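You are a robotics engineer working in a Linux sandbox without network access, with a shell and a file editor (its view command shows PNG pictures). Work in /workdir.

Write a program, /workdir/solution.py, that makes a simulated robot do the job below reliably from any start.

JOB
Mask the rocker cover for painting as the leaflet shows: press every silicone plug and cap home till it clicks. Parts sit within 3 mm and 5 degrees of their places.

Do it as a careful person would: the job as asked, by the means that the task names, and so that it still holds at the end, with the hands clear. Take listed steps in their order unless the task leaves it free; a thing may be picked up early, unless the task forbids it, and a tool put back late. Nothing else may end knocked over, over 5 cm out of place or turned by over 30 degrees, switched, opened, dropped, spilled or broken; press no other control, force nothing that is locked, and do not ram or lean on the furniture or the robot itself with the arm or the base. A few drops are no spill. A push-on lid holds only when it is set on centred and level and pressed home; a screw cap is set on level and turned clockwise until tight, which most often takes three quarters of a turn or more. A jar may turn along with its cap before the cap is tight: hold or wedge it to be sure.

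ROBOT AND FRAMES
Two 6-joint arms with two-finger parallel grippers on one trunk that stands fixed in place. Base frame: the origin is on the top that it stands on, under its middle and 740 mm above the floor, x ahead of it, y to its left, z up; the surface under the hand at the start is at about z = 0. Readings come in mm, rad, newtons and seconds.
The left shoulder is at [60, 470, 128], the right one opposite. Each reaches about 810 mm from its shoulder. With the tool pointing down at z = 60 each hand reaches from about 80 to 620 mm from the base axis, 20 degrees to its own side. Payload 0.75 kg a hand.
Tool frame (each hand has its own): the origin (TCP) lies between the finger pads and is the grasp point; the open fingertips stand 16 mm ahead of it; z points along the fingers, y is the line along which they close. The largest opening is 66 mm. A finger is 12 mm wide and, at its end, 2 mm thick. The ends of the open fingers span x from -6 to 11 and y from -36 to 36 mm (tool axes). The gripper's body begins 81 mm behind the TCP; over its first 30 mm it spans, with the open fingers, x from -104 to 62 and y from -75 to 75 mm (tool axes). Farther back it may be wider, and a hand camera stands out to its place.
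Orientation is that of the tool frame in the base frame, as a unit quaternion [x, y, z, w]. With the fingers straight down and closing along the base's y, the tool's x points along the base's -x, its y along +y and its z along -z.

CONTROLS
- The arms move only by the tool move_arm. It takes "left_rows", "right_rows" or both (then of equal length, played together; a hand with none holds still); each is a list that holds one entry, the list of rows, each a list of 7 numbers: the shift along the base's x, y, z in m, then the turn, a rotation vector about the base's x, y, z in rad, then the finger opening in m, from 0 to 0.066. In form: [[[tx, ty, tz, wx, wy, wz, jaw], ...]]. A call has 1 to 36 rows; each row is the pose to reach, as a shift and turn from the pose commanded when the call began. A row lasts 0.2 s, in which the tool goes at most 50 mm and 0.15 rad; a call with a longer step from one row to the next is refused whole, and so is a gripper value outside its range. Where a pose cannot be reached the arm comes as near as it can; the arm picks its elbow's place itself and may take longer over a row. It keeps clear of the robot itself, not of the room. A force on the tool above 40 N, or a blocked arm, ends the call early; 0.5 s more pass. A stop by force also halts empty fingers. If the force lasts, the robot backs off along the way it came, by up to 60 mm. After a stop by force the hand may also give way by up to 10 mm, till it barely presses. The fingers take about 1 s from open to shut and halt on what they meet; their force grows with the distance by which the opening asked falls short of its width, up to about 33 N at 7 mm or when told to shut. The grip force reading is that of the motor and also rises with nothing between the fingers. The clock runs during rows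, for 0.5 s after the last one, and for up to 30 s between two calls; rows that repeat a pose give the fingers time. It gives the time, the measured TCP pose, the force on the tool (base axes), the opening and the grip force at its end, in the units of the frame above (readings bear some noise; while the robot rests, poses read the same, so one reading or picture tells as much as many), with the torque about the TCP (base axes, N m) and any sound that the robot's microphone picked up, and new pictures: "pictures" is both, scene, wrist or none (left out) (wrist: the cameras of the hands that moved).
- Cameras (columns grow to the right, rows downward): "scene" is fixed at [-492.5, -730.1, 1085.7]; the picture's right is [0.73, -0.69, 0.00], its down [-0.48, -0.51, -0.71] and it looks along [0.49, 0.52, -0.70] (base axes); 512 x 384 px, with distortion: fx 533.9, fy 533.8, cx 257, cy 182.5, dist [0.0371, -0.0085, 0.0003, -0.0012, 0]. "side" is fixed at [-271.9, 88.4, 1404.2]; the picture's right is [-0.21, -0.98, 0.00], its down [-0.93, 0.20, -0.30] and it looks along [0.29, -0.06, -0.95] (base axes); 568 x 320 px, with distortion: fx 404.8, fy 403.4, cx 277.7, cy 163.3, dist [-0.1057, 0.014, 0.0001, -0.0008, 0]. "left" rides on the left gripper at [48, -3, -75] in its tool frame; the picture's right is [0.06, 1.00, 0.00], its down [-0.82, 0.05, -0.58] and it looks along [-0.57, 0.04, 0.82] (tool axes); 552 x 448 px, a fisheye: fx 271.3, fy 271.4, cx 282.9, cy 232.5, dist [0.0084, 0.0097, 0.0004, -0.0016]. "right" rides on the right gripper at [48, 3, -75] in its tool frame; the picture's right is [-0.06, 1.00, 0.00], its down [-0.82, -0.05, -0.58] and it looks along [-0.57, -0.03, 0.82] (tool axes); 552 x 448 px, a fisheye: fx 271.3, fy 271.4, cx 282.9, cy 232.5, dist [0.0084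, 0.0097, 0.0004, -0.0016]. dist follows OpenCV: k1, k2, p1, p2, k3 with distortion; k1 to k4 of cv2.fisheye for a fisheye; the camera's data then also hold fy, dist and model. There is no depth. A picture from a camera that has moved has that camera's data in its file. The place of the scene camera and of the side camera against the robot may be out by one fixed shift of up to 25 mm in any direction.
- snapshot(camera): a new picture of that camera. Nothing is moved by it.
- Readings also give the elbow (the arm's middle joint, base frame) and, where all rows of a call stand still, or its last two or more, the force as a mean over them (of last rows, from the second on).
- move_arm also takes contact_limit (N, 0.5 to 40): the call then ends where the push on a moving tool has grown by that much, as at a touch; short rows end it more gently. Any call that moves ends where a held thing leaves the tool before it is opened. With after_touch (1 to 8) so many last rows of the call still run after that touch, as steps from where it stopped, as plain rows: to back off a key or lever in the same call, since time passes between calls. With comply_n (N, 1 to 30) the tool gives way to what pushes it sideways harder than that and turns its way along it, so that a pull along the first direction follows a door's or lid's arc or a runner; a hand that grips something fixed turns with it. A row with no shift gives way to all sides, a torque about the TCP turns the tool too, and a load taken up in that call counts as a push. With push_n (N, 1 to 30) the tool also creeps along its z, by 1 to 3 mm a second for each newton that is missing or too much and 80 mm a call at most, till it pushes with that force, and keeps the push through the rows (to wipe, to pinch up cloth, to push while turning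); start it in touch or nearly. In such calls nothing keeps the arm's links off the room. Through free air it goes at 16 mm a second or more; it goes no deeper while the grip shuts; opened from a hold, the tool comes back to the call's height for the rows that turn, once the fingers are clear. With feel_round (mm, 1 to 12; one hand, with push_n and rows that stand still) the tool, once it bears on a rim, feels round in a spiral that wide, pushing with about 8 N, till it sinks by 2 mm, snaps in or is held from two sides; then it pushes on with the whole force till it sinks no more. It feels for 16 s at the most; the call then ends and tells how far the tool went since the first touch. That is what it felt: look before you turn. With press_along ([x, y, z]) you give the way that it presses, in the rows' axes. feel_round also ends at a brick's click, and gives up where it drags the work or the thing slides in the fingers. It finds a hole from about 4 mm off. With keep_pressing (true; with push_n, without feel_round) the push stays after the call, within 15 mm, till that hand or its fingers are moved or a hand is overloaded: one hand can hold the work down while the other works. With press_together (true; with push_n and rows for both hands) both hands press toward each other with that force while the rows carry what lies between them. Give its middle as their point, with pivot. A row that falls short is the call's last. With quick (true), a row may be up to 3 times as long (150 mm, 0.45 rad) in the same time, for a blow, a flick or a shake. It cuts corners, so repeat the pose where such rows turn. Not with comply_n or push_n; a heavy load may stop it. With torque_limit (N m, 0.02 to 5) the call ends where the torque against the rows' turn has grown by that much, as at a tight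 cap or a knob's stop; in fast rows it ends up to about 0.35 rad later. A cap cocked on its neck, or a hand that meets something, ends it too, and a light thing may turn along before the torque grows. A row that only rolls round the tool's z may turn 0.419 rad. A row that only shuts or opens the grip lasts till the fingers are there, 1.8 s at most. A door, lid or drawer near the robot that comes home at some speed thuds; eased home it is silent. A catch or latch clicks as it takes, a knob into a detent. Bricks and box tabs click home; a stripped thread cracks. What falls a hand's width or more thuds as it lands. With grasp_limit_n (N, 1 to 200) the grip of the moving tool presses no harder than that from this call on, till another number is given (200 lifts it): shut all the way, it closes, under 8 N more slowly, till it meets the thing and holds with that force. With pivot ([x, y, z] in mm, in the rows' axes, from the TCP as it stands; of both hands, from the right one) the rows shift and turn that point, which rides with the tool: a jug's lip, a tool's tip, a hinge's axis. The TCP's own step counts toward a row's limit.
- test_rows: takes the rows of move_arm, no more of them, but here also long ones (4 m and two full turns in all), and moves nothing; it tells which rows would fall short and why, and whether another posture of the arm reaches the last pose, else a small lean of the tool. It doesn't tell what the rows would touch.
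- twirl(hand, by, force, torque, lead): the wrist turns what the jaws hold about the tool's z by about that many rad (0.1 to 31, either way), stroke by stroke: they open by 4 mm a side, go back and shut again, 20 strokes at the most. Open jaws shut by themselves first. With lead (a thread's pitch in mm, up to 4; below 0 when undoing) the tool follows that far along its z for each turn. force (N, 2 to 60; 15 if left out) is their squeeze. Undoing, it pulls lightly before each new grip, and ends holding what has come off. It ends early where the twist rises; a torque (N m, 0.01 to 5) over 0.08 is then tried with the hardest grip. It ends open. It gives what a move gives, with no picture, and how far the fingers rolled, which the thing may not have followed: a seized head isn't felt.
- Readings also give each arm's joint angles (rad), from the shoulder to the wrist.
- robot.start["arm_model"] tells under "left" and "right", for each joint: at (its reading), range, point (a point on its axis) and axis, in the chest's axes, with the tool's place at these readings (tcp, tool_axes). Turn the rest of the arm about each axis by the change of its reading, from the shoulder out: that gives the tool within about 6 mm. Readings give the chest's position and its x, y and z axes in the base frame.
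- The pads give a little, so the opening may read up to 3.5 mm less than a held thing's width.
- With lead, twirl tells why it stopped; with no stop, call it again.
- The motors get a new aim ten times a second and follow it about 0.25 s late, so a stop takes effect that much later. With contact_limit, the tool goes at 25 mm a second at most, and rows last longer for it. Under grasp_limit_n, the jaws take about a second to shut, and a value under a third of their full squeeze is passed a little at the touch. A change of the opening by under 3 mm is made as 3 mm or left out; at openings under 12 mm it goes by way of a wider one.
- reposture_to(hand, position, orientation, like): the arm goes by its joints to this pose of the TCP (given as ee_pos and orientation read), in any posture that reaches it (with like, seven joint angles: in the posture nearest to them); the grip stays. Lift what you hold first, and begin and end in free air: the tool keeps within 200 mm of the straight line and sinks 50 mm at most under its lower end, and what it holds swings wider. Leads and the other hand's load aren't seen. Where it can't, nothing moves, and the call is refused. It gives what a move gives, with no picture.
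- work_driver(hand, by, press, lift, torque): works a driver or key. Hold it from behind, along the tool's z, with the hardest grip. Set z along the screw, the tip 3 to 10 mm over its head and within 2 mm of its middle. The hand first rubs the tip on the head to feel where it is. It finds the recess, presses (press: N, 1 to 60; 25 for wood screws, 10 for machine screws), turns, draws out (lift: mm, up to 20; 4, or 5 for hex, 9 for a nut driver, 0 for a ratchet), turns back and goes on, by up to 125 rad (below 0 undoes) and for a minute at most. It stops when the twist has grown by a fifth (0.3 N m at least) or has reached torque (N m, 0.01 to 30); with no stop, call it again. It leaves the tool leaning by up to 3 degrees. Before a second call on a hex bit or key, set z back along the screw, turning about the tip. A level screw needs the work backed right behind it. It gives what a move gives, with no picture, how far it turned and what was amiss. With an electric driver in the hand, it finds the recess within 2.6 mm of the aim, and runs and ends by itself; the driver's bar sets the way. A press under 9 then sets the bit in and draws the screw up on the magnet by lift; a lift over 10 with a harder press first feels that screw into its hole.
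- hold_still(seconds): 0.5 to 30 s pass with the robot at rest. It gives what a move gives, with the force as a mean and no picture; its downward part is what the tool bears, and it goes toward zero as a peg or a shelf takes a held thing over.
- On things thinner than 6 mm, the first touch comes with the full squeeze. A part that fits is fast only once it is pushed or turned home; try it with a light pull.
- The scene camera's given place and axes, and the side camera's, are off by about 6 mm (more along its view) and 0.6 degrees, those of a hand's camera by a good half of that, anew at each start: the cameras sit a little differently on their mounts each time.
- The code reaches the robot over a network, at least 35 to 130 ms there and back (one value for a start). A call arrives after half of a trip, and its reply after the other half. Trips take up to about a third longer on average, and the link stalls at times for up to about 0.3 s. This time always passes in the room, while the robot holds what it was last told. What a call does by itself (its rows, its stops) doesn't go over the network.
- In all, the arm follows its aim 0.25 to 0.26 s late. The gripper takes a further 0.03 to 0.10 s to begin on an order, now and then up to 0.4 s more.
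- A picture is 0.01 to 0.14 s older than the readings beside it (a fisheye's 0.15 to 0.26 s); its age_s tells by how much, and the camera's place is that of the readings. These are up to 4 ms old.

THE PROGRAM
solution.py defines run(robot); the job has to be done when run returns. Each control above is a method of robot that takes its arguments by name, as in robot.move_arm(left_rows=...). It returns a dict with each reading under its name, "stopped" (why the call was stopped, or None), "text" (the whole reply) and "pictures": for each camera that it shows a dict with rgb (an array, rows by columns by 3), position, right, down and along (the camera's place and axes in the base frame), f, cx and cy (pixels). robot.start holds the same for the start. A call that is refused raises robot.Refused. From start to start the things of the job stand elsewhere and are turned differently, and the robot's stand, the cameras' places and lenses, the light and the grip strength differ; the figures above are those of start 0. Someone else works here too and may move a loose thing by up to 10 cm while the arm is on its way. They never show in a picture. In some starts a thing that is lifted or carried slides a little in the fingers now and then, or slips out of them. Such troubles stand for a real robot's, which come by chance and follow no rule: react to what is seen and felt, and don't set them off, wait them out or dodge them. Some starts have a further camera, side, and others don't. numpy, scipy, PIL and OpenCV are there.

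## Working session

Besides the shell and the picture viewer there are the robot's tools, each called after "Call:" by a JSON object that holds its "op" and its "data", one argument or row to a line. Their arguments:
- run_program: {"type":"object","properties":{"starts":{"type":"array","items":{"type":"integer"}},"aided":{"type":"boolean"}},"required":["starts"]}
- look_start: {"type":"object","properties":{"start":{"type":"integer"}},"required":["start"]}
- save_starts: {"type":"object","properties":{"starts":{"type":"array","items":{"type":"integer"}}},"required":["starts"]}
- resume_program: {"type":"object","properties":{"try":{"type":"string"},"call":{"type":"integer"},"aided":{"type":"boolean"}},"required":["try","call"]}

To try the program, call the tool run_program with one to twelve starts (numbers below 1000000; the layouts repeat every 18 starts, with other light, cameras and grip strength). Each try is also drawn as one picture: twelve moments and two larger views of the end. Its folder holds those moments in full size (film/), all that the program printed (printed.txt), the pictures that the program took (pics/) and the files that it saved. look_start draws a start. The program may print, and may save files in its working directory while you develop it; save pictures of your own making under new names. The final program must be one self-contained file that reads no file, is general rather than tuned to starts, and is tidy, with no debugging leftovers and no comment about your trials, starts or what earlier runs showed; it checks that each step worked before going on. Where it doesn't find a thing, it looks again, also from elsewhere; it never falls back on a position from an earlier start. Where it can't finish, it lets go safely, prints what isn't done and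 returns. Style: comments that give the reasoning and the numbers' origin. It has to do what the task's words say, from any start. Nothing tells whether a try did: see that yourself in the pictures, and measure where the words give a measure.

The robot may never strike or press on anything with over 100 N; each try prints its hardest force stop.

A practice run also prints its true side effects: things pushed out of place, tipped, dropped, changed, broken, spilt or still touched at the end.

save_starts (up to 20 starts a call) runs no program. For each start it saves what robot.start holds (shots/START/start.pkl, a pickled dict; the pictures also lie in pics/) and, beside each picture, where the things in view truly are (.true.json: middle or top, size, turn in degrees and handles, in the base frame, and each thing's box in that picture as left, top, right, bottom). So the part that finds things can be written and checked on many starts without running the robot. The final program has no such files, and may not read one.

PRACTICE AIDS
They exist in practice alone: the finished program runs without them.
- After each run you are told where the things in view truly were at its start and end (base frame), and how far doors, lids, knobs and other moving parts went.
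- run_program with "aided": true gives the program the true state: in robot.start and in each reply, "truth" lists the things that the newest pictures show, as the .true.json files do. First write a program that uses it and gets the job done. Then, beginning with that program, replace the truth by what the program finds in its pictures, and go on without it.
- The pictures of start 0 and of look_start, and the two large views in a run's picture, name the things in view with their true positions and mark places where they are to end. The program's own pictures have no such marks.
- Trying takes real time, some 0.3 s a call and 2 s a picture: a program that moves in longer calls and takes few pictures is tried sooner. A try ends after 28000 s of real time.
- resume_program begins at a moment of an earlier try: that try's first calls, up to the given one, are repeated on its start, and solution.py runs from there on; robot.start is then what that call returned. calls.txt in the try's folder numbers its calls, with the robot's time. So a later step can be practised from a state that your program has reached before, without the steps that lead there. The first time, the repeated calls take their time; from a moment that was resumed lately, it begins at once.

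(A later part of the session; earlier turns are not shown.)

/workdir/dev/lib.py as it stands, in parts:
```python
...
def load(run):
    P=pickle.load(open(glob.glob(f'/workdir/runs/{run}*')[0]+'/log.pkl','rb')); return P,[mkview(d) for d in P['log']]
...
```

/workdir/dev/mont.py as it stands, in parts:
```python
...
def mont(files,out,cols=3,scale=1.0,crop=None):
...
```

```bash
cd /workdir && cat src/g_things.py src/h_parts.py dev/xl.py dev/e17.py
```

```text
# ---------------------------------------------------------------------------
# The big things on the bench: their shapes, and how they are found
# ---------------------------------------------------------------------------
def edge_line(a, b, outward, count):
    return np.c_[np.linspace(a, b, count), np.tile(outward, (count, 1))]


def edge_frame(x, y, z):
    """The four upper edges of a plate with these half sizes, short of its corners."""
    return np.concatenate([edge_line((s * x, 8 - y, z), (s * x, y - 8, z), (s, 0, 0), 7) for s in (-1, 1)]
                          + [edge_line((8 - x, s * y, z), (x - 8, s * y, z), (0, s, 0), 7) for s in (-1, 1)])


class Thing:
    """Something that stands flat on the bench.  `solids` are convex bodies in its own
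    frame; `edges` are points of its outline with their outward directions, and
    `contrast` is by how much it is warmer in colour than what lies beyond them."""

    def __init__(self, solids, edges, contrast, xy, plate=True):
        self.shapes, self.edges, self.contrast, self.plate = solids, edges, contrast, plate
        self.p, self.yaw = np.r_[xy, 0.0], 0.0
        self.found = False

    @property
    def R(self):
        return about(2, self.yaw)

    def solids(self):
        return [placed(shape, self.R, self.p) for shape in self.shapes]

    def match(self, views, p, yaw, width):
        """For each pose, how well the outline shows in the views, and how much of it is in sight."""
        points = placed(self.edges[:, :3], about(2, yaw), p)
        outward = self.edges[:, 3:] @ about(2, -yaw)
        score = seen = 0
        for view in views:
            at = points.copy()
            if self.plate:         # a side that faces the camera ends at the bench
                at[..., 2] *= ((view.p - points) * outward).sum(-1) < 0
            aside = outward * (width + 1.7 * np.linalg.norm(view.p - self.p) / view.focal[0])      # the blur
            inner, outer = (view.sample(view.warmth, view.project(q), np.nan) for q in (at - aside, at + aside))
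            fall = np.clip((inner - outer) / self.contrast, -0.5, 1)
            score = score + np.nansum(fall - 0.35, 1)
            seen = seen + np.isfinite(fall).sum(1)
        return score, seen

    def locate(self, views, span, swing):
        """Searches `span` mm and `swing` rad round its last pose, from coarse to fine."""
        radius = np.linalg.norm(self.edges[:, :2], axis=1).max()
        best, span = np.r_[self.p[:2], self.yaw], np.r_[span, swing * radius]
        for step in (9.0, 3.0, 1.0):
            grid = np.meshgrid(*[np.arange(-(s // step), s // step + 1) * step for s in span])
            poses = best + np.stack(grid, -1).reshape(-1, 3) / [1, 1, radius]
            score, seen = self.match(views, poses * [1, 1, 0], poses[:, 2], 0.7 * step)
            best, span = poses[score.argmax()], np.minimum(span, 1.4 * step)
        self.quality = (score.max(), seen[score.argmax()])
        if score.max() < max(4, 0.15 * seen[score.argmax()]):
            return False
        self.p, self.yaw, self.found = best * [1, 1, 0], best[2], True
        return True


def make_cover():
    solids = [corners(-FLANGE * [1, 1, 0], FLANGE), corners(-DECK * [1, 1, 0], DECK)]
    solids += [circle((*xy, kind.z_mouth), kind.r_fit if kind.cap else kind.r_boss) for kind, xy in PLACES]
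    return Thing(solids, edge_frame(*FLANGE), -0.1, (0, 0))


def make_board(half_x, half_y, holders, z_holders, xy):
    """A 12 mm board with rings or pins (x, y, radius) that may hold parts."""
    solids = [corners((-half_x, -half_y, 0), (half_x, half_y, 12))]
    for x, y, r in holders:
        outer, inner = (circle((x, y, z_holders), radius) for radius in (r, r - 2.5))
        # A small part may lie within a wide ring, so that is mapped as a wall.
        solids += [outer] if r < 10 else [np.r_[outer[[k - 1, k]], inner[[k - 1, k]]] for k in range(len(outer))]
    return Thing(solids, edge_frame(half_x, half_y, 12), 0.07, xy)


def make_boards():
    """They are first looked for beside the cover's two ends."""
    rings = [(62, y, 8.5) for y in (-54, -18, 18, 54)] + [(5, 38, 15), (5, -32, 15), (-58, -32, 15), (-58, 38, 19)]
    pins = [(x, y, r) for x, r in ((55, 2.7), (5, 2.7), (-50, 5.5)) for y in (-27.5, 27.5)]
    return [make_board(90, 75, rings, 19, (0, 280)), make_board(85, 60, pins, 21, (0, -265))]


# The leaflet is an A3 card that leans back on a stand; its origin is the middle of its lower edge.
LEAFLET_FACE = np.array([[0, -210, 0], [0, 210, 0], [134, 210, 265], [134, -210, 265.0]])


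def leaflet_steps(x, half_width):
    slope = LEAFLET_FACE[2, 0] / LEAFLET_FACE[2, 2]
    return [corners((x + slope * z, -half_width, 0), (200, half_width, z + 9)) for z in range(0, 265, 9)]


def make_leaflet():
    a, b, c, d = LEAFLET_FACE
    edges = np.concatenate([edge_line(0.97 * a, 0.97 * b, (-1, 0, 0), 15),
                            edge_line(0.95 * a + 0.05 * d, 0.5 * (a + d), (0, -1, 0), 5),
                            edge_line(0.95 * b + 0.05 * c, 0.5 * (b + c), (0, 1, 0), 5)])
    return Thing(leaflet_steps(-3, 218), edges, -0.06, (160, 0), plate=False)


def make_corner(xy):
    """The corner of the room, in which the bench stands."""
    solids = [corners((0, -1400, 0), (200, 200, 2000)), corners((-1000, 0, 0), (200, 200, 2000))]
    edges = np.concatenate([edge_line((0, -250, 0), (0, -30, 0), (-1, 0, 0), 12),
                            edge_line((-480, 0, 0), (-30, 0, 0), (0, -1, 0), 24)])
    return Thing(solids, edges, -0.05, xy, plate=False)
# ---------------------------------------------------------------------------
# The plugs and caps: found by colour, and measured by their outlines
# ---------------------------------------------------------------------------
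@dataclass(eq=False)
class Part:
    kind: Kind
    centre: np.ndarray
    axis: np.ndarray               # from the tip to the top; UP once it is seated
    support: float = 0.0           # the share of its outline that the pictures bore out
    failures: int = 0              # how often it could not be taken
    relaid: int = 0                # how often it was laid down again
    tries: int = 0                 # how often it was brought to a place
    tamps: int = 0                 # how often it was pushed on with the fingertips
    end_seen: bool = False         # whether a close look has told a cap's open end

    def at(self, height):
        """The point on its axis this far from the tip."""
        return self.centre + (height - self.kind.length / 2) * self.axis

    def outline(self):
        kind = self.kind
        ring = circle((0, 0, 0), 1.008, 20)[:, :2] @ np.array(across(self.axis))
        profile = ((0, kind.r_tip), (kind.length - kind.chamfer, kind.r_top), (kind.length, kind.r_top - kind.chamfer))
        return np.concatenate([self.at(height) + radius * ring for height, radius in profile])

    def distance(self, points):
        """Roughly how far points lie outside it."""
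        along = (points - self.centre) @ self.axis
        aside = np.linalg.norm(points - self.centre - along[..., None] * self.axis, axis=-1)
        radius = np.interp(along / self.kind.length, (-0.5, 0.5), (self.kind.r_tip, self.kind.r_top))
        return np.maximum(np.abs(along) - self.kind.length / 2, aside - radius)

    def moved(self, R, p):
        return replace(self, centre=R @ self.centre + p, axis=R @ self.axis)


def at_rest(part, ground, angle=0.07, height=2.5):
    """Pictures leave a part's tilt and height open by a few degrees and a millimetre.  If
    it is that near to standing or lying on level ground, then that is what it does."""
    kind, rise = part.kind, np.arcsin(np.clip(part.axis[2], -1, 1))
    for rest in (np.pi / 2, -np.pi / 2, np.arctan2(kind.r_top - kind.r_tip, kind.length)):
        if abs(rise - rest) < angle:
            part = replace(part, axis=np.r_[unit(part.axis[:2]) * np.cos(rest), np.sin(rest)])
    above = part.outline()[:, 2].min() - np.median(ground.height(part.outline()))
    return replace(part, centre=part.centre - above * UP) if abs(above) < height else part


def silhouette(outline, eye):
    """The corners of a convex body's outline as seen from the eye, relative to the eye."""
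    local = outline - eye
    ahead = unit(local.mean(0))
    flat = local @ np.array(across(ahead)).T / (local @ ahead)[:, None]
    return local[cv2.convexHull(flat.astype(np.float32), returnPoints=False)[:, 0]]


def outline_errors(part, outline, eye, rays, outward):
    """How far (mm) each ray passes outside the part, the direction in which it does,
    the point of the part that it grazes, and whether the two outlines run alike there."""
    a = silhouette(outline, eye)
    b = np.roll(a, -1, 0)
    normals = unit(np.cross(a, b))
    normals *= -np.sign(normals @ (part.centre - eye))[:, None]
    side = (rays @ normals.T).argmax(1)
    a, b, normals = a[side], b[side], normals[side]
    off_a, off_b = (v - rays * (v * rays).sum(1)[:, None] for v in (a, b))
    t = (off_a * (off_a - off_b)).sum(1) / (((off_a - off_b) ** 2).sum(1) + 1e-9)
    grazed = a + np.clip(t, 0, 1)[:, None] * (b - a)
    errors = (rays * normals).sum(1) * np.linalg.norm(grazed, axis=1)
    return errors, normals, grazed + eye, (outward * normals).sum(1) > 0.75


def fit_part(guess, views, reach=6.0, spread=(20.0, 1.0), steps=8):
    """Moves the guess onto the outlines in the views; `reach` is how far off it may be,
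    and `spread` (mm, rad) how firmly it is held to.  Each view may be a little off, too.
    Errors inward count least, as whatever hides a part makes its outline smaller."""
    part = replace(guess)
    size = np.hypot(part.kind.length / 2, part.kind.r_top) + 1.5 * reach
    data = []
    for view in views:
        rays, outward = view.contour(part.kind)
        near = rays @ unit(part.centre - view.p) > np.cos(size / np.linalg.norm(part.centre - view.p))
        data.append((rays[near], outward[near], np.linalg.norm(part.centre - view.p) / view.focal[0]))
    x = np.zeros(6 + 3 * len(views))
    prior = np.linalg.inv(block_diag(np.diag(np.repeat(spread, 3) ** 2), *[view.doubt(part.centre) for view in views]))
    matched = np.zeros(len(views))
    for scale in np.geomspace(reach, 0.4, steps):
        normal, pull, outline = prior.copy(), prior @ x, part.outline()
        for k, (view, (rays, outward, pixel)) in enumerate(zip(views, data)):
            if len(rays) > 5:
                own = 6 + 3 * k + np.arange(3)
                errors, normals, grazed, alike = outline_errors(part, outline, view.p + x[own], rays, outward)
                width = max(scale, 0.6 * pixel) * np.where(errors < 0, 0.7, 1.0)
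                weight = alike / (1 + (errors / width) ** 2) ** 2 / (pixel + 0.5 * scale) ** 2
                jac = np.c_[-normals, np.cross(normals, grazed - part.centre), normals]
                columns = np.r_[np.arange(6), own]
                normal[np.ix_(columns, columns)] += jac.T @ (jac * weight[:, None])
                pull[columns] += jac.T @ (weight * errors)
                matched[k] = (alike * np.exp(-(errors / (0.9 * pixel + 0.2)) ** 2)).sum() * 1.1 * pixel
        normal[3:6, 3:6] += 1e4 * np.outer(part.axis, part.axis)       # its roll is of no account
        step = -np.linalg.solve(normal, pull)
        x += step
        part.centre, part.axis = part.centre + step[:3], turn(step[3:6]) @ part.axis
    part.covariance = np.linalg.inv(normal)[:6, :6]
    lengths = np.array([visible_outline(part, view) for view in views])
    part.supports = np.minimum(1, matched / (lengths + 8))
    part.support = np.minimum(matched, lengths).sum() / (lengths.sum() + 8)
    return part


def visible_outline(part, view):
    """The length in mm of the part's outline that no finger hides."""
    a = silhouette(part.outline(), view.p)
    b = np.roll(a, -1, 0)
    points = (a + np.array([0.15, 0.5, 0.85])[:, None, None] * (b - a)).reshape(-1, 3)
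    shown = view.shows(points + view.p).reshape(3, -1).mean(0)
    return (shown * np.linalg.norm(np.cross(unit(a), b), axis=1)).sum()


def end_in_view(cap, view):
    """Whether the end of a cap that faces the camera is the open one; None if it can't be
    told.  The closed end is a face that is even to 10 %.  The open one is uneven, or,
    seen from straight ahead, under half as bright within its rim as on it."""
    sign = np.sign(cap.axis @ (view.p - cap.centre))
    end = cap.centre + sign * cap.kind.length / 2 * cap.axis
    ring = circle((0, 0, 0), cap.kind.r_top, 16)[:, :2] @ np.array(across(cap.axis))
    rings = end + np.array([0.15, 0.35, 0.55, 0.62, 0.72, 0.82])[:, None, None] * ring
    if not view.shows(rings[2]).all():
        return None
    values = view.sample(view.smooth, view.project(rings))[..., np.argmax(cap.kind.tint)]
    darkness = np.percentile(values[:2], 25) / np.percentile(values[3:].max(0), 25)
    unevenness = values[:3].std() / values[:3].mean()
    LOG_END(cap, view, sign, darkness, unevenness)
    if darkness < 0.55 or unevenness > 0.2:
        return True
    return False if darkness > 0.7 and unevenness < 0.13 else None


def strangers(view, known, around, radius):
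    """The area (mm2) of coloured patches near a point that no known part accounts for."""
    mask = np.zeros_like(view.hidden)
    for part in known:
        if np.linalg.norm(part.centre - around) < radius + 90:
            view.paint(mask, silhouette(part.outline(), view.p)[::2] + view.p)
    mask = (view.colours > 0) & (cv2.dilate(mask, np.ones((13, 13), np.uint8)) == 0)
    rows, cols = np.nonzero(cv2.morphologyEx(mask.astype(np.uint8), cv2.MORPH_OPEN, np.ones((5, 5), np.uint8)))
    near = np.linalg.norm(view.on_plane(np.c_[cols, rows], around[2]) - around, axis=1) < radius
    return near.sum() * (np.linalg.norm(view.p - around) / view.focal[0]) ** 2


def coloured_cells(kind, views, ground, around, radius):
    """Cells of 3 mm, at resting height above the ground, that show this kind's colour
    in some view; and for each view, whether it speaks for or against each cell.
    It says nothing of a cell behind a finger, another part or the ground."""
    label = KINDS.index(kind) + 1
    cells = [np.array([around + 5 * UP]) / 3]
    for view in views:
        rows, cols = np.nonzero(view.colours[::2, ::2] == label)
        rays = view.rays(2.0 * np.c_[cols, rows])
        rays = rays[rays[:, 2] < -0.2]
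        points = view.p + rays * ((np.arange(3, 85, 3.0)[:, None] - view.p[2]) / rays[:, 2])[..., None]
        above = points[..., 2] - ground.height(points)
        near = np.linalg.norm((points - around)[..., :2], axis=-1) < radius
        cells.append(np.round(points[near & (above > 0) & (above < 38)] / 3))
    cells = 3 * np.unique(np.concatenate(cells), axis=0)[:30000]
    colours = np.array([view.sample(view.colours, view.project(cells)) for view in views])
    clear = np.array([view.shows(cells) & in_sight(ground, view.p, cells) for view in views])
    return cells, colours == label, (colours == 0) & clear


def find_parts(kind, views, ground, around, radius, known=()):
    """The parts of one kind, other than the known ones, within `radius` mm of a point."""
    every, votes, against = coloured_cells(kind, views, ground, around, radius)
    axes = np.r_[circle((0, 0, 0), 1.0, 8), [UP, -UP]]

    def explain(part):
        for view, vote in zip(views, votes):
            mask = np.zeros_like(view.hidden)
            view.paint(mask, silhouette(part.outline(), view.p)[::2] + view.p)
            vote &= view.sample(cv2.dilate(mask, np.ones((7, 7), np.uint8)), view.project(every)) == 0

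    parts = []
    for part in known:
        if part.kind is kind:
            explain(part)
    for _ in range(2 * len(kind.places) + 4):
        cells = every[(votes.sum(0) >= 2) & (votes.sum(0) >= 2.3 * against.sum(0))]
        if len(cells) < 12:
            break
        tree = cKDTree(cells)
        densest = cells[tree.query_ball_point(cells, kind.length / 2, return_length=True).argmax()]
        lump = cells[tree.query_ball_point(densest, 0.75 * kind.length)]
        middle = lump.mean(0)
        showing = sorted((v for v in views if v.shows(middle[None])[0]), key=lambda v: np.linalg.norm(v.p - middle))[:6]
        # A lump may be two parts that touch, so its sides are tried as well as its middle.
        spreads, directions = np.linalg.eigh(np.cov(lump.T) if len(lump) > 3 else np.eye(3))
        seeds = [middle] + [middle + s * np.sqrt(spreads[k]) * directions[:, k] for k in (2, 1) for s in (-1, 1)]
        best = Part(kind, middle, UP)
        for seed in seeds if len(showing) >= 2 else ():
            fits = [fit_part(Part(kind, seed, axis), showing[:4], 8.0) for axis in axes]
            fit = max(fits, key=lambda f: f.support)
            fits = [fit_part(Part(kind, fit.centre, s * fit.axis), showing, 3.0) for s in (1, -1)]
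            best = max(fits + [best], key=lambda f: f.support)
            if best.support > 0.68:
                break
        apart = all(part.distance(best.centre) > 0.5 * kind.r_tip for part in [*known, *parts])
        LOG_FIND(best, len(lump), apart)
        if best.support > 0.42 and apart and best.outline()[:, 2].min() > -5:
            parts.append(best)
            explain(best)
        votes[:, np.linalg.norm(every - densest, axis=1) < 0.3 * kind.length] = False
    return parts
import pickle,time,os,traceback
np.set_printoptions(precision=2,suppress=True,linewidth=190)
LOG=[]; EV=[]; D=np.pi/180; QUIET=False
def LOG_VIEW(v): v.truth=v.arm.reply.get('truth'); v.t=v.arm.reply['t']; v.index=len(LOG); v.R0,v.p0=v.R,v.p; LOG.append(v)
def fm(a): return np.round(np.asarray(a,float),1).tolist()
def LOG_NOTE(*a): print('   ',*[x if isinstance(x,str) else np.round(np.asarray(x,float),2) for x in a])
def LOG_FIND(*a): pass
def LOG_COSTS(c): print('  costs',fm(c))
def LOG_END(cap,view,sign,d,u): EV.append(('end',view.index,cap.kind.name,cap.centre,cap.axis,sign,d,u)); print('  end',cap.kind.name[:3],'v%d sup %.2f sign %d facing %.2f dark %.2f uneven %.2f'%(view.index,cap.support,sign,abs(cap.axis@unit(view.p-cap.centre)),d,u))
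def LOG_PICK(plan,view,seen,st):
    P=plan.part; EV.append(('pick',view.index,P.kind.name,seen.centre,seen.axis))
    print('PICK',P.kind.name[:3],'t%.0f v%d cost %.1f'%(view.t,view.index,plan.cost),fm(P.centre),'az%.2f'%P.axis[2],'->',plan.place,plan.arm.side[0],plan.taker.side[0] if plan.taker else '-','lean %.0f'%(np.arcsin(-plan.R[2,0])/D),'sup %.2f'%seen.support,'d',fm(seen.centre-P.centre),'str %.0f'%st)
def LOG_MISS(arm,R,p,point=PAD): print('      miss',fm(arm.miss(R,p,point)),'%.1f'%(np.linalg.norm(turn_between(R,arm.pose()[0]))/D))
def LOG_HELD(W,arm,hold,views,fit,home):
    R,p=arm.pose(); g=hold.moved(R,p); EV.append(('held',[v.index for v in views],hold.kind.name,g.centre,g.axis,fit.centre,fit.axis,home,None,[(k.name,xy) for k,xy in W.filled]))
    print('  held v%d'%views[0].index,[getattr(v,'cover_fit',None) for v in views],'sup',np.round(fit.supports,2),'tip',fm(fit.at(0)-home),'tilt',fm(fit.axis[:2]/D),'chg',fm(fit.at(0)-g.at(0)),fm((fit.axis-g.axis)[:2]/D))
def LOG_PRESS(arm,f,R,p,point): print('      F',f,fm(-arm.miss(R,p,point)),fm(arm.reply[arm.side+'_ft_force']),'%.1f'%arm.jaw,arm.reply['stopped'] or '','SNAP' if 'snap' in arm.reply['text'] else '')
def LOG_BOARDS(W,views):
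    o=[]
    for b in W.boards+[W.leaflet]:
        sc,n=b.match(views,b.p[None],np.array([b.yaw]),2.0); o.append('%.0f/%d'%(sc[0],n[0]))
    print('  boards',' '.join(o))
def LOG_PRESSED(W,arm,hold,home,clicked):
    if not clicked: W.measure(arm,hold,home)
def LOG_SEATED(W,views,seen,seated,clicked):
    EV.append(('seated',[v.index for v in views],seen.kind.name,seen.centre,seen.axis))
    print('  SEATED' if clicked else '  NOCLICK','v%d'%views[0].index,[getattr(v,'cover_fit',None) for v in views],np.round(seen.supports,2),fm(seen.centre-seated.centre),fm(seen.axis[:2]/D),'cover',fm(views[1].p-views[1].p0))
def xdump(robot,W):
    keep=lambda v:{k:x for k,x in v.__dict__.items() if k not in('arm','smooth','warmth','colours','contours')}|{'side':v.arm.side}
    pickle.dump(dict(start=robot.start,log=[keep(v) for v in LOG],ev=EV,moves=MOVES,cal={A.side:A.calibration.__dict__|{'linkage':None} for A in W.arms}),open('log.pkl','wb'))
MOVES=[]
class Spy:
    def __init__(s,r): s.r=r; s.start=r.start; s.Refused=r.Refused; s.snapshot=r.snapshot
    def test_rows(s,**k):
        o=s.r.test_rows(**k)
        if 'every row is in reach' not in o['text']: print('TEST',o['text'][:400])
        return o
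    def move_arm(s,**k):
        o=s.r.move_arm(**k); MOVES.append((k,{a:b for a,b in o.items() if a not in('pictures','truth')}))
        if o['stopped'] or 'out of reach' in o['text'] or 'leant' in o['text'] or ('heard' in o['text'] and 'snap' not in o['text']): print('  !!',o['stopped'],[l for l in o['text'].split('\n') if 'heard' in l or 'reach' in l or 'leant' in l])
        return o
real_run=run; JOBS=[]; _init=Job.__init__
def _i(s,r): _init(s,r); JOBS.append(s)
Job.__init__=_i
_start=Job.start
def _s(W): _start(W); print('stock',[(p.kind.name[:3],round(p.support,2)) for p in W.loose],'wall',W.arms[0].wall_y)
Job.start=_s
def run(robot):
    t0=time.time(); import sys; out=sys.stdout; sys.stdout=open('notes.txt','w',buffering=1); err=''
    try: real_run(Spy(robot))
    except Exception as e: err=repr(e); traceback.print_exc(file=sys.stdout)
    finally: xdump(robot,JOBS[0])
    sys.stdout=out; print(len(JOBS[0].filled),round(time.time()-t0),err)
```

```bash
cd /workdir && cat src/c_view.py src/d_cover.py dev/lib2.py
```

```text
# ---------------------------------------------------------------------------
# Pictures of the hand cameras
# ---------------------------------------------------------------------------
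# One finger in the tool frame, with y counted outward from its tip's inner face.
# The three sharp edges of its outline, each with the dark side on its right:
FINGER_EDGES = np.array([[[16.9, 21.9, -28.5], [8.4, 3.4, 13.9]],
                         [[5.0, 0.0, 17.5], [-1.2, -0.1, 17.2]],
                         [[-3.5, 0.4, 13.4], [-23.3, 5.9, -40.7]]])
# Its two convex pieces, the wedge and the knuckle behind it:
FINGER_PIECES = (np.array([[7.4, 0, 17.6], [-3.3, 0, 17.3], [7.7, 1.9, 17.5], [18, 24.2, -33.6],
                           [16, 6.8, -35], [-27, 6.9, -51], [-27, 8, -57], [10, 30, -57]]),
                 np.array([[16, 6.8, -35], [18, 24.2, -33.6], [24, 6.6, -42], [27, 7, -50],
                           [27, 24, -44], [28, 24, -54], [18, 8, -66], [18, 26, -66],
                           [-20, 7, -56], [-20, 7, -72]]))
GREY, WARM = (1 / 3, 1 / 3, 1 / 3), (1.0, 1.0, -2.0)
CALIBRATED = np.diag(np.repeat([0.004, 0.9], 3) ** 2)      # covariance (rad, mm) of a pose got from the joints


def both_fingers(points, jaw):
    shifted = points + np.multiply.outer(jaw, [[0, 0.5, 0]])
    return shifted, shifted * [1, -1, 1]


class View:
    """A fisheye picture with the pose (R, p) from which it was taken."""

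    def __init__(self, picture, th, jaw, gains=1.0):
        self.rgb, self.gains = picture["rgb"], gains
        self.covariance = CALIBRATED
        self.contours = {}
        self.focal = np.array([picture["f"], picture["fy"]])
        self.centre = np.array([picture["cx"], picture["cy"]])
        self.dist = np.r_[np.array(picture["dist"])[::-1], 1.0]
        self.th, self.jaw = th, jaw
        self.R, self.p = np.eye(3), np.zeros(3)
        self.hidden = np.zeros(self.rgb.shape[:2], np.uint8)

    @cached_property
    def smooth(self):
        return cv2.GaussianBlur((self.rgb * self.gains).astype(np.float32), (0, 0), 0.7)

    @cached_property
    def warmth(self):
        """Red less blue, over the brightness; NaN where hidden.  In any light the bench
        has about 0.08 more than the grey and white things, and the boards 0.17."""
        warmth = (self.smooth[..., 0] - self.smooth[..., 2]) / (self.smooth.sum(2) + 10)
        return np.where(self.hidden, np.nan, np.clip(warmth, -0.1, 0.3)).astype(np.float32)

    @cached_property
    def colours(self):
        """For each pixel, 1 + the number of the kind whose colour it has, else 0.  Orange
        in bright light pales to the boards' saturation, but is far richer in red;
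        dark pixels must be more saturated, as grain and shade colour them."""
        hue, saturation, value = cv2.split(cv2.cvtColor(np.maximum(self.smooth, 0), cv2.COLOR_RGB2HSV))
        hue, chroma = (hue + 60) % 360 - 60, saturation * value
        colours = np.zeros(hue.shape, np.uint8)
        for k, kind in enumerate(KINDS):
            low, high, least = kind.hue
            colours[(hue > low) & (hue < high) & (chroma > np.minimum(least * value + 8, 105))] = k + 1
        return colours * (1 - self.hidden)

    def contour(self, kind):
        """Rays to the outlines of this kind's colour, and outward directions at them."""
        if kind not in self.contours:
            mask = cv2.morphologyEx((self.colours == KINDS.index(kind) + 1).astype(np.uint8),
                                    cv2.MORPH_OPEN, np.ones((3, 3), np.uint8))
            outlines = cv2.findContours(mask, cv2.RETR_EXTERNAL, cv2.CHAIN_APPROX_NONE)[0]
            pixels = np.concatenate([np.zeros((1, 2), int)] + [o[:, 0] for o in outlines])[:30000]
            blurred = cv2.GaussianBlur(mask.astype(np.float32), (0, 0), 1.3)
            normals = -unit(np.stack([cv2.Sobel(blurred, -1, *d)[pixels[:, 1], pixels[:, 0]] for d in ((1, 0), (0, 1))], 1))
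            pixels, strength = self.find_edges(pixels + 0.5 * normals, normals, kind.tint, 2.5)
            pixels, normals = pixels[strength > 6], normals[strength > 6]
            rays = self.rays(pixels) @ self.R
            self.contours[kind] = rays, unit(self.rays(pixels + normals) @ self.R - rays)
        return [v @ self.R.T for v in self.contours[kind]]

    def doubt(self, point):
        """Covariance of where this view puts a point, from the doubt about its own pose."""
        jac = np.c_[np.cross(np.eye(3), point - self.p).T, np.eye(3)]
        return jac @ self.covariance @ jac.T + 0.1 ** 2 * np.eye(3)

    def project(self, points, R=None, p=None):
        c = (points - (self.p if p is None else p)) @ (self.R if R is None else R)
        r = np.hypot(c[..., 0], c[..., 1]) + 1e-9
        angle = np.arctan2(r, c[..., 2])
        bent = angle * np.polyval(self.dist, angle ** 2)
        return self.centre + self.focal * c[..., :2] * (bent / r)[..., None]

    def rays(self, pixels):
        xy = (pixels - self.centre) / self.focal
        bent = np.linalg.norm(xy, axis=-1) + 1e-9
        angle = bent
        for _ in range(5):
            angle = bent / np.polyval(self.dist, angle ** 2)
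        c = np.concatenate([xy * (np.sin(angle) / bent)[..., None], np.cos(angle)[..., None]], -1)
        return c @ self.R.T

    def on_plane(self, pixels, z):
        rays = self.rays(pixels)
        return self.p + rays * ((z - self.p[2]) / np.minimum(rays[..., 2], -1e-3))[..., None]

    def sample(self, image, pixels, outside=0):
        at = pixels.astype(np.float32)
        flat = at.ndim == 2
        at = at[:, None] if flat else at
        how = cv2.INTER_NEAREST if image.dtype == np.uint8 else cv2.INTER_CUBIC
        values = cv2.remap(image, at[..., 0], at[..., 1], how, borderValue=outside)
        return values[:, 0] if flat else values

    def shows(self, points):
        return self.sample(self.hidden, self.project(points), 1) == 0

    def paint(self, mask, points, R=None, p=None):
        """Fills the outline of a convex body; its edges are cut up, as the lens bends them."""
        a, b = np.triu_indices(len(points), 1)
        t = np.linspace(0, 1, 5)[:, None, None]
        pixels = self.project((points[a] * t + points[b] * (1 - t)).reshape(-1, 3), R, p)
        cv2.fillConvexPoly(mask, cv2.convexHull(np.round(pixels).astype(np.int32)), 1)

    def hide_fingers(self, mount):
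        rows, cols = np.indices(self.hidden.shape)
        mask = (np.hypot(cols - self.centre[0], rows - self.centre[1]) > 295).astype(np.uint8)
        for piece in FINGER_PIECES:
            for finger in both_fingers(piece, self.jaw):
                self.paint(mask, finger, *mount)
        self.hidden = cv2.dilate(mask, np.ones((3, 3), np.uint8))

    def hide_hand(self, R, p, jaw):
        """Leaves out the other hand, which is in this pose, except for a finger behind what it holds."""
        side = unit(self.p - p) @ R[:, 1]
        bodies = [finger for piece in FINGER_PIECES for finger, sign in zip(both_fingers(piece, jaw), (1, -1))
                  if sign * side > -0.2]
        for body in bodies + [corners(*box) for box in HAND_BOXES]:
            self.paint(self.hidden, placed(body, R, p))

    def edge_normals(self, points, outward, along, R=None, p=None):
        """Pixels of points on edges, and unit normals that point to the edges' outer side."""
        pixels = self.project(points, R, p)
        t = self.project(points + 0.01 * along, R, p) - pixels
        normals = unit(np.c_[-t[:, 1], t[:, 0]])
        side = ((self.project(points + 0.01 * outward, R, p) - pixels) * normals).sum(1)
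        return pixels, normals * np.where(side < 0, -1, 1)[:, None]

    def find_edges(self, pixels, normals, tints, reach):
        """Along each normal, where the tinted picture falls most steeply (to a
        fraction of a pixel), and by how much per pixel: zero if hidden or absent."""
        s = np.arange(-reach - 1, reach + 1.01, 0.5)
        line = pixels[:, None] + normals[:, None] * s[:, None]
        profile = (self.sample(self.smooth, line) * np.asarray(tints)[..., None, :]).sum(-1)
        fall = profile[:, :-2] - profile[:, 2:]
        k = (fall[:, 1:-1] * (1 - 0.3 * (s[2:-2] / reach) ** 2)).argmax(1) + 1
        i = np.arange(len(k))
        a, b, c = fall[i, k - 1], fall[i, k], fall[i, k + 1]
        offset = s[k + 1] + 0.5 * np.clip((a - c) / (2 * (a - 2 * b + c) - 1e-6), -1, 1)
        covered = self.sample(self.hidden, line, 1) * (np.abs(s - offset[:, None]) <= 1.5)
        seen = ~covered.any(1) & (b >= 0.97 * np.maximum(a, c))
        return pixels + normals * offset[:, None], np.where(seen, np.maximum(b, 0), 0)

    def best_shift(self, pixels, normals, tints, reach):
        """The common shift of all these edges that fits the picture best."""
        steps = np.arange(-reach, reach + 0.1, 1.5)
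        shifts = np.stack(np.meshgrid(steps, steps), -1).reshape(-1, 2)
        at = pixels[:, None] + shifts
        fall = self.sample(self.smooth, at - normals[:, None]) - self.sample(self.smooth, at + normals[:, None])
        fall = (fall * np.asarray(tints)[..., None, :]).sum(-1) * (1 - self.sample(self.hidden, at, 1))
        score = np.tanh(fall / 25).sum(0) * (1 - 0.15 * (shifts ** 2).sum(1) / reach ** 2)
        return shifts[score.argmax()]


def white_balance(view):
    """Gains that give the bench, which fills the top of this picture, its usual colour and brightness."""
    pixels = view.rgb[20:150][view.hidden[20:150] == 0] + 1.0
    brightness = pixels.sum(1, keepdims=True)
    return np.array([0.383, 0.341, 0.276]) / np.median(pixels / brightness, 0) * 450 / np.median(brightness)


def fit_mount(views, R, p):
    """The camera's true pose in the tool frame, from the outline of the fingers,
    starting at the stated pose, which is some 3 mm and 0.3 degrees off."""
    t = np.linspace(0, 1, 12)[:, None, None]
    points = (FINGER_EDGES[:, 0] * t + FINGER_EDGES[:, 1] * (1 - t)).reshape(-1, 3)
    along = np.tile(FINGER_EDGES[:, 1] - FINGER_EDGES[:, 0], (12, 1))
    outward = np.tile([[1.0, 0.5, 0.5], [0, -1, 1], [-1, -1, 0]], (12, 1))
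    along, outward = (np.r_[v, v * [1, -1, 1]] for v in (along, outward))
    spread = np.r_[[0.004] * 3, [3.0] * 3]
    x = np.zeros(6)
    for reach in (26, 16, 8, 4, 2):
        found = []
        for view in views:
            edge = np.concatenate(both_fingers(points, view.jaw))
            pixels, normals = view.edge_normals(edge, outward, along, turn(x[:3]) @ R, p + x[3:])
            target, strength = view.find_edges(pixels, normals, -np.array(GREY), reach)
            found.append((view, edge, target, normals * (strength > 10)[:, None]))

        def residual(x):
            off = [((v.project(e, turn(x[:3]) @ R, p + x[3:]) - t) * n).sum(1) for v, e, t, n in found]
            return with_prior(np.concatenate(off), 0.25 * reach, x / spread)

        x = gauss_newton(residual, x, 3, 1e-5)[0]
    return turn(x[:3]) @ R, p + x[3:]


# ---------------------------------------------------------------------------
# Finding the cover, and so the camera's own true pose
# ---------------------------------------------------------------------------
def dark_bores(view):
    """Outlines of dark ellipses that have a bright, colourless rim."""
    grey = view.smooth.mean(2)
    found = []
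    for level in range(30, 200, 10):
        contours = cv2.findContours((grey < level).astype(np.uint8), cv2.RETR_LIST, cv2.CHAIN_APPROX_NONE)[0]
        for contour in contours:
            if not 12 <= len(contour) < 400 or cv2.contourArea(contour, True) > 0:
                continue
            centre, (a, b), _ = cv2.fitEllipse(contour)
            if not (a > 0.3 * b and abs(cv2.contourArea(contour) / (np.pi * a * b / 4 + 1e-6) - 1) < 0.08):
                continue
            outline = contour[:, 0].astype(float)
            out = unit(outline - centre)
            rim = view.sample(view.smooth, outline + out * max(2, 0.08 * b))
            contrast = np.percentile(rim.mean(1), 20) / (view.sample(grey, outline - 1.5 * out).mean() + 5)
            if contrast > 1.3 and rim[:, 0].mean() < 1.3 * rim[:, 2].mean():
                found.append((contrast, np.array(centre), outline + 0.5 * out))
    kept = []
    for _, centre, outline in sorted(found, key=lambda f: -f[0]):
        if all(np.linalg.norm(centre - c) > len(o) / 12 + 3 for c, o in kept):
            kept.append((centre, outline))
    return [outline for _, outline in kept]


def search_cover(view):
    """Matches the pattern of the open bores, wherever the cover lies.  Only the
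    view's height and tilt must be roughly right.  Sets its pose; says if it could."""
    bores = [(kind, xy) for kind, xy in PLACES if not kind.cap]
    model = np.array([complex(*xy) for _, xy in bores])
    centres, radii = [], []
    for outline in dark_bores(view):
        if view.rays(outline)[:, 2].max() < -0.25:
            flat = view.on_plane(outline, 55.0)
            centres.append((flat.max(0) + flat.min(0)) / 2)
            radii.append(np.linalg.norm(flat - centres[-1], axis=1).mean())
    if len(centres) < 5:
        return False
    centres = np.array(centres)
    seen = centres[:, 0] + 1j * centres[:, 1]
    alike = np.abs(np.log(np.array(radii)[:, None] / [kind.r_fit for kind, _ in bores])) < 0.4
    best, pairs = 0, []
    for (i, a), (j, b) in itertools.combinations(np.argwhere(alike), 2):
        if i == j or a == b:
            continue
        similarity = (seen[i] - seen[j]) / (model[a] - model[b])
        if abs(np.log(abs(similarity))) < 0.25:
            miss = np.abs(seen[:, None] - seen[i] - similarity * (model - model[a])) + 1e3 * ~alike
            score = np.maximum(0, 1 - miss.min(0) / 18).sum()
            if score > best:
                best, angle = score, np.angle(similarity)
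                pairs = [(miss[:, m].argmin(), m) for m in range(len(model)) if miss[:, m].min() < 18]
    if len(pairs) < 5:
        return False
    i, m = np.array(pairs).T
    points = np.c_[model[m].real, model[m].imag, np.full(len(m), 55.0)]
    pixels = view.project(centres[i])
    R = about(2, -angle) @ view.R
    p = about(2, -angle) @ (view.p - centres[i].mean(0)) + points.mean(0)

    def residual(x):
        off = view.project(points, turn(x[:3]) @ R, p + x[3:]) - pixels
        return with_prior(off.ravel(), 2.0, x / np.r_[[0.1] * 3, [30] * 3])

    x = gauss_newton(residual, np.zeros(6), 10, 1e-5)[0]
    if (np.abs(residual(x)[0][:-6]).reshape(-1, 2).max(1) < 1.5).sum() < 5:
        return False
    view.R, view.p = turn(x[:3]) @ R, p + x[3:]
    return True


def cover_edges(eye, filled):
    """Points on the cover's edges that can be seen from `eye`, each with its outward
    and along directions and the tint that falls across it.  `filled` holds the
    places that have a part on them."""
    edges, posts = [], []

    def add(points, outward, along, tint):
        edges.append(np.broadcast_arrays(points, outward, along, np.array(tint, float)))

    def ring(centre, radius, count, tint):
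        a = np.arange(count) * 2 * np.pi / count
        out = np.c_[np.cos(a), np.sin(a), 0 * a]
        add(centre + radius * out, out, np.cross(UP, out), tint)

    for kind, xy in PLACES:
        foot = np.r_[xy, 0.0]
        count = int(np.clip(300 * kind.r_boss / np.linalg.norm(eye - foot - kind.z_boss * UP), 12, 36))
        ring(foot + kind.z_boss * UP, kind.r_boss, count, GREY)
        posts.append((*xy, kind.r_boss - 0.5, kind.z_boss - 0.5))
        if (kind, xy) in filled:
            posts.append((*xy, kind.r_top + 1.5, kind.z_home + kind.length + 4))
        elif not kind.cap:
            ring(foot + kind.z_boss * UP, kind.r_fit, count, -np.array(GREY))
        else:
            toward = (eye - foot) * [1, 1, 0]
            facing = np.arctan2(toward[1], toward[0])
            graze = np.arccos(min(1, kind.r_fit / np.linalg.norm(toward)))
            heights = np.linspace(kind.z_boss + 4, kind.z_mouth - 3, 4)[:, None]
            for a in (facing - graze, facing + graze):
                out = np.array([np.cos(a), np.sin(a), 0])
                add(foot + kind.r_fit * out + heights * UP, out, UP, WARM)
            posts.append((*xy, kind.r_fit - 0.5, kind.z_mouth))
    for axis, side in itertools.product((0, 1), (-1, 1)):
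        out, along = side * np.eye(3)[axis], np.eye(3)[1 - axis]
        if eye @ out > DECK[axis]:                      # else the body may hide the flange
            t = np.linspace(-1, 1, 12)[:, None] * (FLANGE[1 - axis] - 25)
            z = FLANGE[2] if eye @ out < FLANGE[axis] else 0.0
            add(out * FLANGE[axis] + t * along + z * UP, out, along, -0.6 * np.array(WARM))
    points, outward, along, tints = (np.concatenate(e) for e in zip(*edges))

    posts, sight = np.array(posts), eye - points
    offset = posts[None, :, :2] - points[:, None, :2]
    t = (offset * sight[:, None, :2]).sum(-1) / ((sight[:, :2] ** 2).sum(-1)[:, None] + 1e-9)
    t_top = (posts[:, 3] - points[:, 2:]) / np.maximum(sight[:, 2:], 1e-6)
    gap = np.linalg.norm(offset - np.clip(t, 0, np.clip(t_top, 0, 1))[..., None] * sight[:, None, :2], axis=-1)
    seen = ~((gap < posts[:, 2]) & (t_top > 0)).any(1)
    seen &= (unit(sight)[:, 2] > 0.2) | (along[:, 2] > 0.5)      # no rims seen edge on
    return points[seen], outward[seen], along[seen], tints[seen]


def track_cover(view, cover, filled, spread=(0.012, 2.5), least=0.5):
    """Corrects the view's pose by the cover's edges.  `spread` tells how far off
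    (rad, mm) it may be.  Returns the covariance of what the edges alone tell, or
    None, leaving the pose as it was, if under the `least` share of them fit."""
    points, outward, along, tints = cover_edges((view.p - cover.p) @ cover.R, filled)
    points, outward, along = placed(points, cover.R, cover.p), outward @ cover.R.T, along @ cover.R.T
    pixels, normals = view.edge_normals(points, outward, along)
    use = (view.sample(view.hidden + view.colours, pixels, 1) == 0) if len(points) else []
    if np.sum(use) < 25:
        return None
    points, outward, along, tints = points[use], outward[use], along[use], tints[use]
    shift = view.best_shift(pixels[use], normals[use], tints, 12)
    R, p, x = view.R, view.p, np.zeros(6)
    spread = np.repeat(spread, 3)
    noise = 0.6                          # pixels; neighbouring points err together, so more than seen
    for search in (4, 3, 2, 2):
        pixels, normals = view.edge_normals(points, outward, along, turn(x[:3]) @ R, p + x[3:])
        target, strength = view.find_edges(pixels + shift, normals, tints, search)
        weight = np.where(strength > 4, np.minimum(1, strength / 12), 0) / noise
        shift = 0

        def residual(x):
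            off = ((view.project(points, turn(x[:3]) @ R, p + x[3:]) - target) * normals).sum(1)
            return with_prior(off * weight, 0.25 * search / noise, x / spread)

        x, info = gauss_newton(residual, x, 3, 1e-5)
    fitting = (weight > 0) & (np.abs(residual(x)[0][:-6]) < 0.7 * weight)
    view.cover_fit = (int(fitting.sum()), len(points))
    if fitting.sum() < max(20, least * len(points)):
        return None
    view.R, view.p, view.covariance = turn(x[:3]) @ R, p + x[3:], np.linalg.inv(info)
    return np.linalg.inv(info - np.diag(0.99 / spread ** 2))


import glob,pickle,sys,time,types
for _f in sorted(glob.glob('/workdir/src/[a-y]_*.py'))+['/workdir/dev/xl.py']: exec(compile(open(_f).read(),_f,'exec'))
from mont import mont
_s=open('/workdir/dev/lib.py').read(); exec(_s[_s.index('def mkview'):_s.index('import time,types')])
KN={k.name:k for k in KINDS}
RUNS=[f'018_start{s}' for s in (18,20,22,25,27,31,35)]
def offline(run,stock=True):
    P,V=load(run); W=Job(types.SimpleNamespace(start=P['start']))
    for A in W.arms:
        lk=A.linkage; A.calibration.__dict__.update(P['cal'][A.side]); A.calibration.linkage=lk; A.th=lk.angles(*W.home(A))
    for A,v0 in zip(W.arms,(V[1],V[0])): A.gains=white_balance(v0)
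    for v in V: v.arm=W.arms[v.side=='right']; v.gains=v.arm.gains; v.contours={}; v.covariance=v.__dict__.get('covariance',CALIBRATED)
    n=max(i for i,v in enumerate(V[:45]) if all(u.side=='right' for u in V[i-9:i+1]) and i>12)+1 if len(V)>45 else len(V)
    W.views=V[:n]; W.corner=make_corner((400,W.arms[0].calibration.shoulder()[1]+110)); W.ev=P.get('ev')
    for b in W.boards: W.locate(b,W.views,(40,40),0.3)
    W.locate(W.leaflet,W.views,(70,150),0.3); W.corner.locate([V[1]],(90,120),0); W.arms[0].wall_y=W.corner.p[1]
    if stock:
        for s,sd in (('left',1),('right',-1)): W.take_stock([v for v in W.views if v.side==s][-7:],np.array([20,sd*300.,15]),300)
    W.surveyed=True
    return W,V
```

```bash
cd /workdir && grep -n "t754" -A14 runs/039_start82/notes.txt | cut -c1-200; tail -25 dev/lib.py | head -0; sed -n '/def mkview/,/import time,types/p' dev/lib.py; cat dev/mont.py; cat dev/h4.py
```

```text
217:PICK blu t754 v93 cost 7.7 [-33.7, 362.2, 5.8] az0.14 -> (-48, 40) l l lean -30 sup 0.81 d [-0.2, -0.4, -0.1] str 0
218-  boards 7/16 0/0 0/0
219-      miss [-0.4, -1.7, 2.0] 0.2
220-      miss [0.4, 0.2, 2.9] 0.4
221-      miss [0.5, -1.1, 1.2] 0.2
222-      miss [0.1, -1.2, 1.1] 0.1
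223-      miss [-0.4, -0.5, 0.0] 0.2
224-    jaw 0.0 39.63
225-    give over
226-  boards 40/84 0/0 0/0
227-  costs [[99.0]]
228-  boards 44/100 0/0 0/0
229-  costs [[99.0]]
230-  boards 48/106 0/0 0/0
231-  costs [[99.0]]
def mkview(d):
    v=View.__new__(View); v.__dict__.update(d); return v
def load(run):
    P=pickle.load(open(glob.glob(f'/workdir/runs/{run}*')[0]+'/log.pkl','rb')); return P,[mkview(d) for d in P['log']]
def crop(v,centre,half,k):
    c=np.round(centre).astype(int); M=np.float32([[k,0,k*(half-c[0])+(k-1)/2],[0,k,k*(half-c[1])+(k-1)/2]])
    return cv2.warpAffine(v.rgb,M,(2*half*k,2*half*k),flags=cv2.INTER_CUBIC),(lambda px:px*k+M[:,2])
def dots(im,px,col=(255,0,255),r=1):
    for p in np.reshape(px,(-1,2)):
        if np.abs(p).max()<1e4: cv2.circle(im,tuple(np.round(p*16).astype(int)),int(r*16),col,-1,cv2.LINE_AA,4)
def boxpts(lo,hi,n=12):
    c=np.array(list(itertools.product(*zip(lo,hi))),float); out=[]
    for a,b in itertools.combinations(range(8),2):
        if (c[a]!=c[b]).sum()==1: out.append(np.linspace(c[a],c[b],n))
    return np.concatenate(out)
import time,types
import sys
from PIL import Image, ImageDraw
def mont(files,out,cols=3,scale=1.0,crop=None):
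    ims=[Image.open(f).convert('RGB') if isinstance(f,str) else Image.fromarray(f) for f in files]
    if crop: ims=[i.crop(crop) for i in ims]
    ims=[i.resize((int(i.width*scale),int(i.height*scale)),Image.BICUBIC) for i in ims]
    w=max(i.width for i in ims); h=max(i.height for i in ims)
    W=Image.new('RGB',(w*min(cols,len(ims)),h*((len(ims)+cols-1)//cols)))
    for k,i in enumerate(ims):
        W.paste(i,((k%cols)*w,(k//cols)*h))
        if isinstance(files[k],str): ImageDraw.Draw(W).text(((k%cols)*w+3,(k//cols)*h+3),files[k].split('/')[-1],fill=(255,0,255))
    W.save(out)
if __name__=='__main__':
    mont(sys.argv[4:],sys.argv[1],int(sys.argv[2]),float(sys.argv[3]))
from lib2 import *
W,V=offline(sys.argv[1]); ims=[]
for e in W.ev:
    if e[0]=='pick' and e[1] in [int(a) for a in sys.argv[2:]]:
        v=V[e[1]]; im=v.rgb.copy(); seen=Part(KN[e[2]],e[3],e[4]); raw=im.copy()
        for k in range(1,6):
            for c in cv2.findContours((v.colours==k).astype(np.uint8),cv2.RETR_LIST,cv2.CHAIN_APPROX_NONE)[0]: im[c[:,0,1],c[:,0,0]]=(0,255,255)
        for part in W.loose+[seen]: dots(im,v.project(silhouette(part.outline(),v.p)+v.p),(255,0,255),0.8)
        ims+=[raw,im]
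mont(ims,'/workdir/v/a.png',2)
```

```bash
cd /workdir/dev && cat > q1.py <<'E'
from lib2 import *
P,V=load(sys.argv[1]); idx=[int(a) for a in sys.argv[2:]]
mont([V[i].rgb for i in idx],'/workdir/v/a.png',3,0.9)
E
python q1.py 039_start82 93 94 95 96 97 98; sed -n 217,262p ../runs/039_start82/notes.txt | cut -c1-160
```

```text
PICK blu t754 v93 cost 7.7 [-33.7, 362.2, 5.8] az0.14 -> (-48, 40) l l lean -30 sup 0.81 d [-0.2, -0.4, -0.1] str 0
  boards 7/16 0/0 0/0
      miss [-0.4, -1.7, 2.0] 0.2
      miss [0.4, 0.2, 2.9] 0.4
      miss [0.5, -1.1, 1.2] 0.2
      miss [0.1, -1.2, 1.1] 0.1
      miss [-0.4, -0.5, 0.0] 0.2
    jaw 0.0 39.63
    give over
  boards 40/84 0/0 0/0
  costs [[99.0]]
  boards 44/100 0/0 0/0
  costs [[99.0]]
  boards 48/106 0/0 0/0
  costs [[99.0]]
  boards 47/105 0/0 1/4
    search [-33.72 362.19   5.77]
  boards 49/107 0/0 1/2
    search [-70. 390.   0.]
  boards 37/93 0/0 1/3
    search [110. 390.   0.]
  boards 42/95 1/28 10/34
    search [-70. 210.   0.]
  boards 48/104 0/0 15/28
    search [110. 210.   0.]
  boards 48/89 3/25 22/52
    search [260. 330.   0.]
  boards 29/52 -2/22 0/35
    search [-70.   0.   0.]
  boards 29/61 26/63 28/45
    search [110.   0.   0.]
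  boards 20/55 10/22 37/63
    search [ -70. -210.    0.]
  boards -0/1 45/95 12/24
    search [ 110. -210.    0.]
  boards -1/2 60/104 38/68
    search [ 260. -330.    0.]
  boards 0/0 35/78 1/36
    search [ -70. -390.    0.]
  boards 2/18 50/93 12/26
    search [ 110. -390.    0.]
  boards -1/27 33/65 16/48
Giving up: no blue thread plug is to be found.
Not done: 1 of 4 of the blue thread plugs.
Not done: 2 of 2 of the orange stub caps.
Not done: 4 of 4 of the green stud caps.
```

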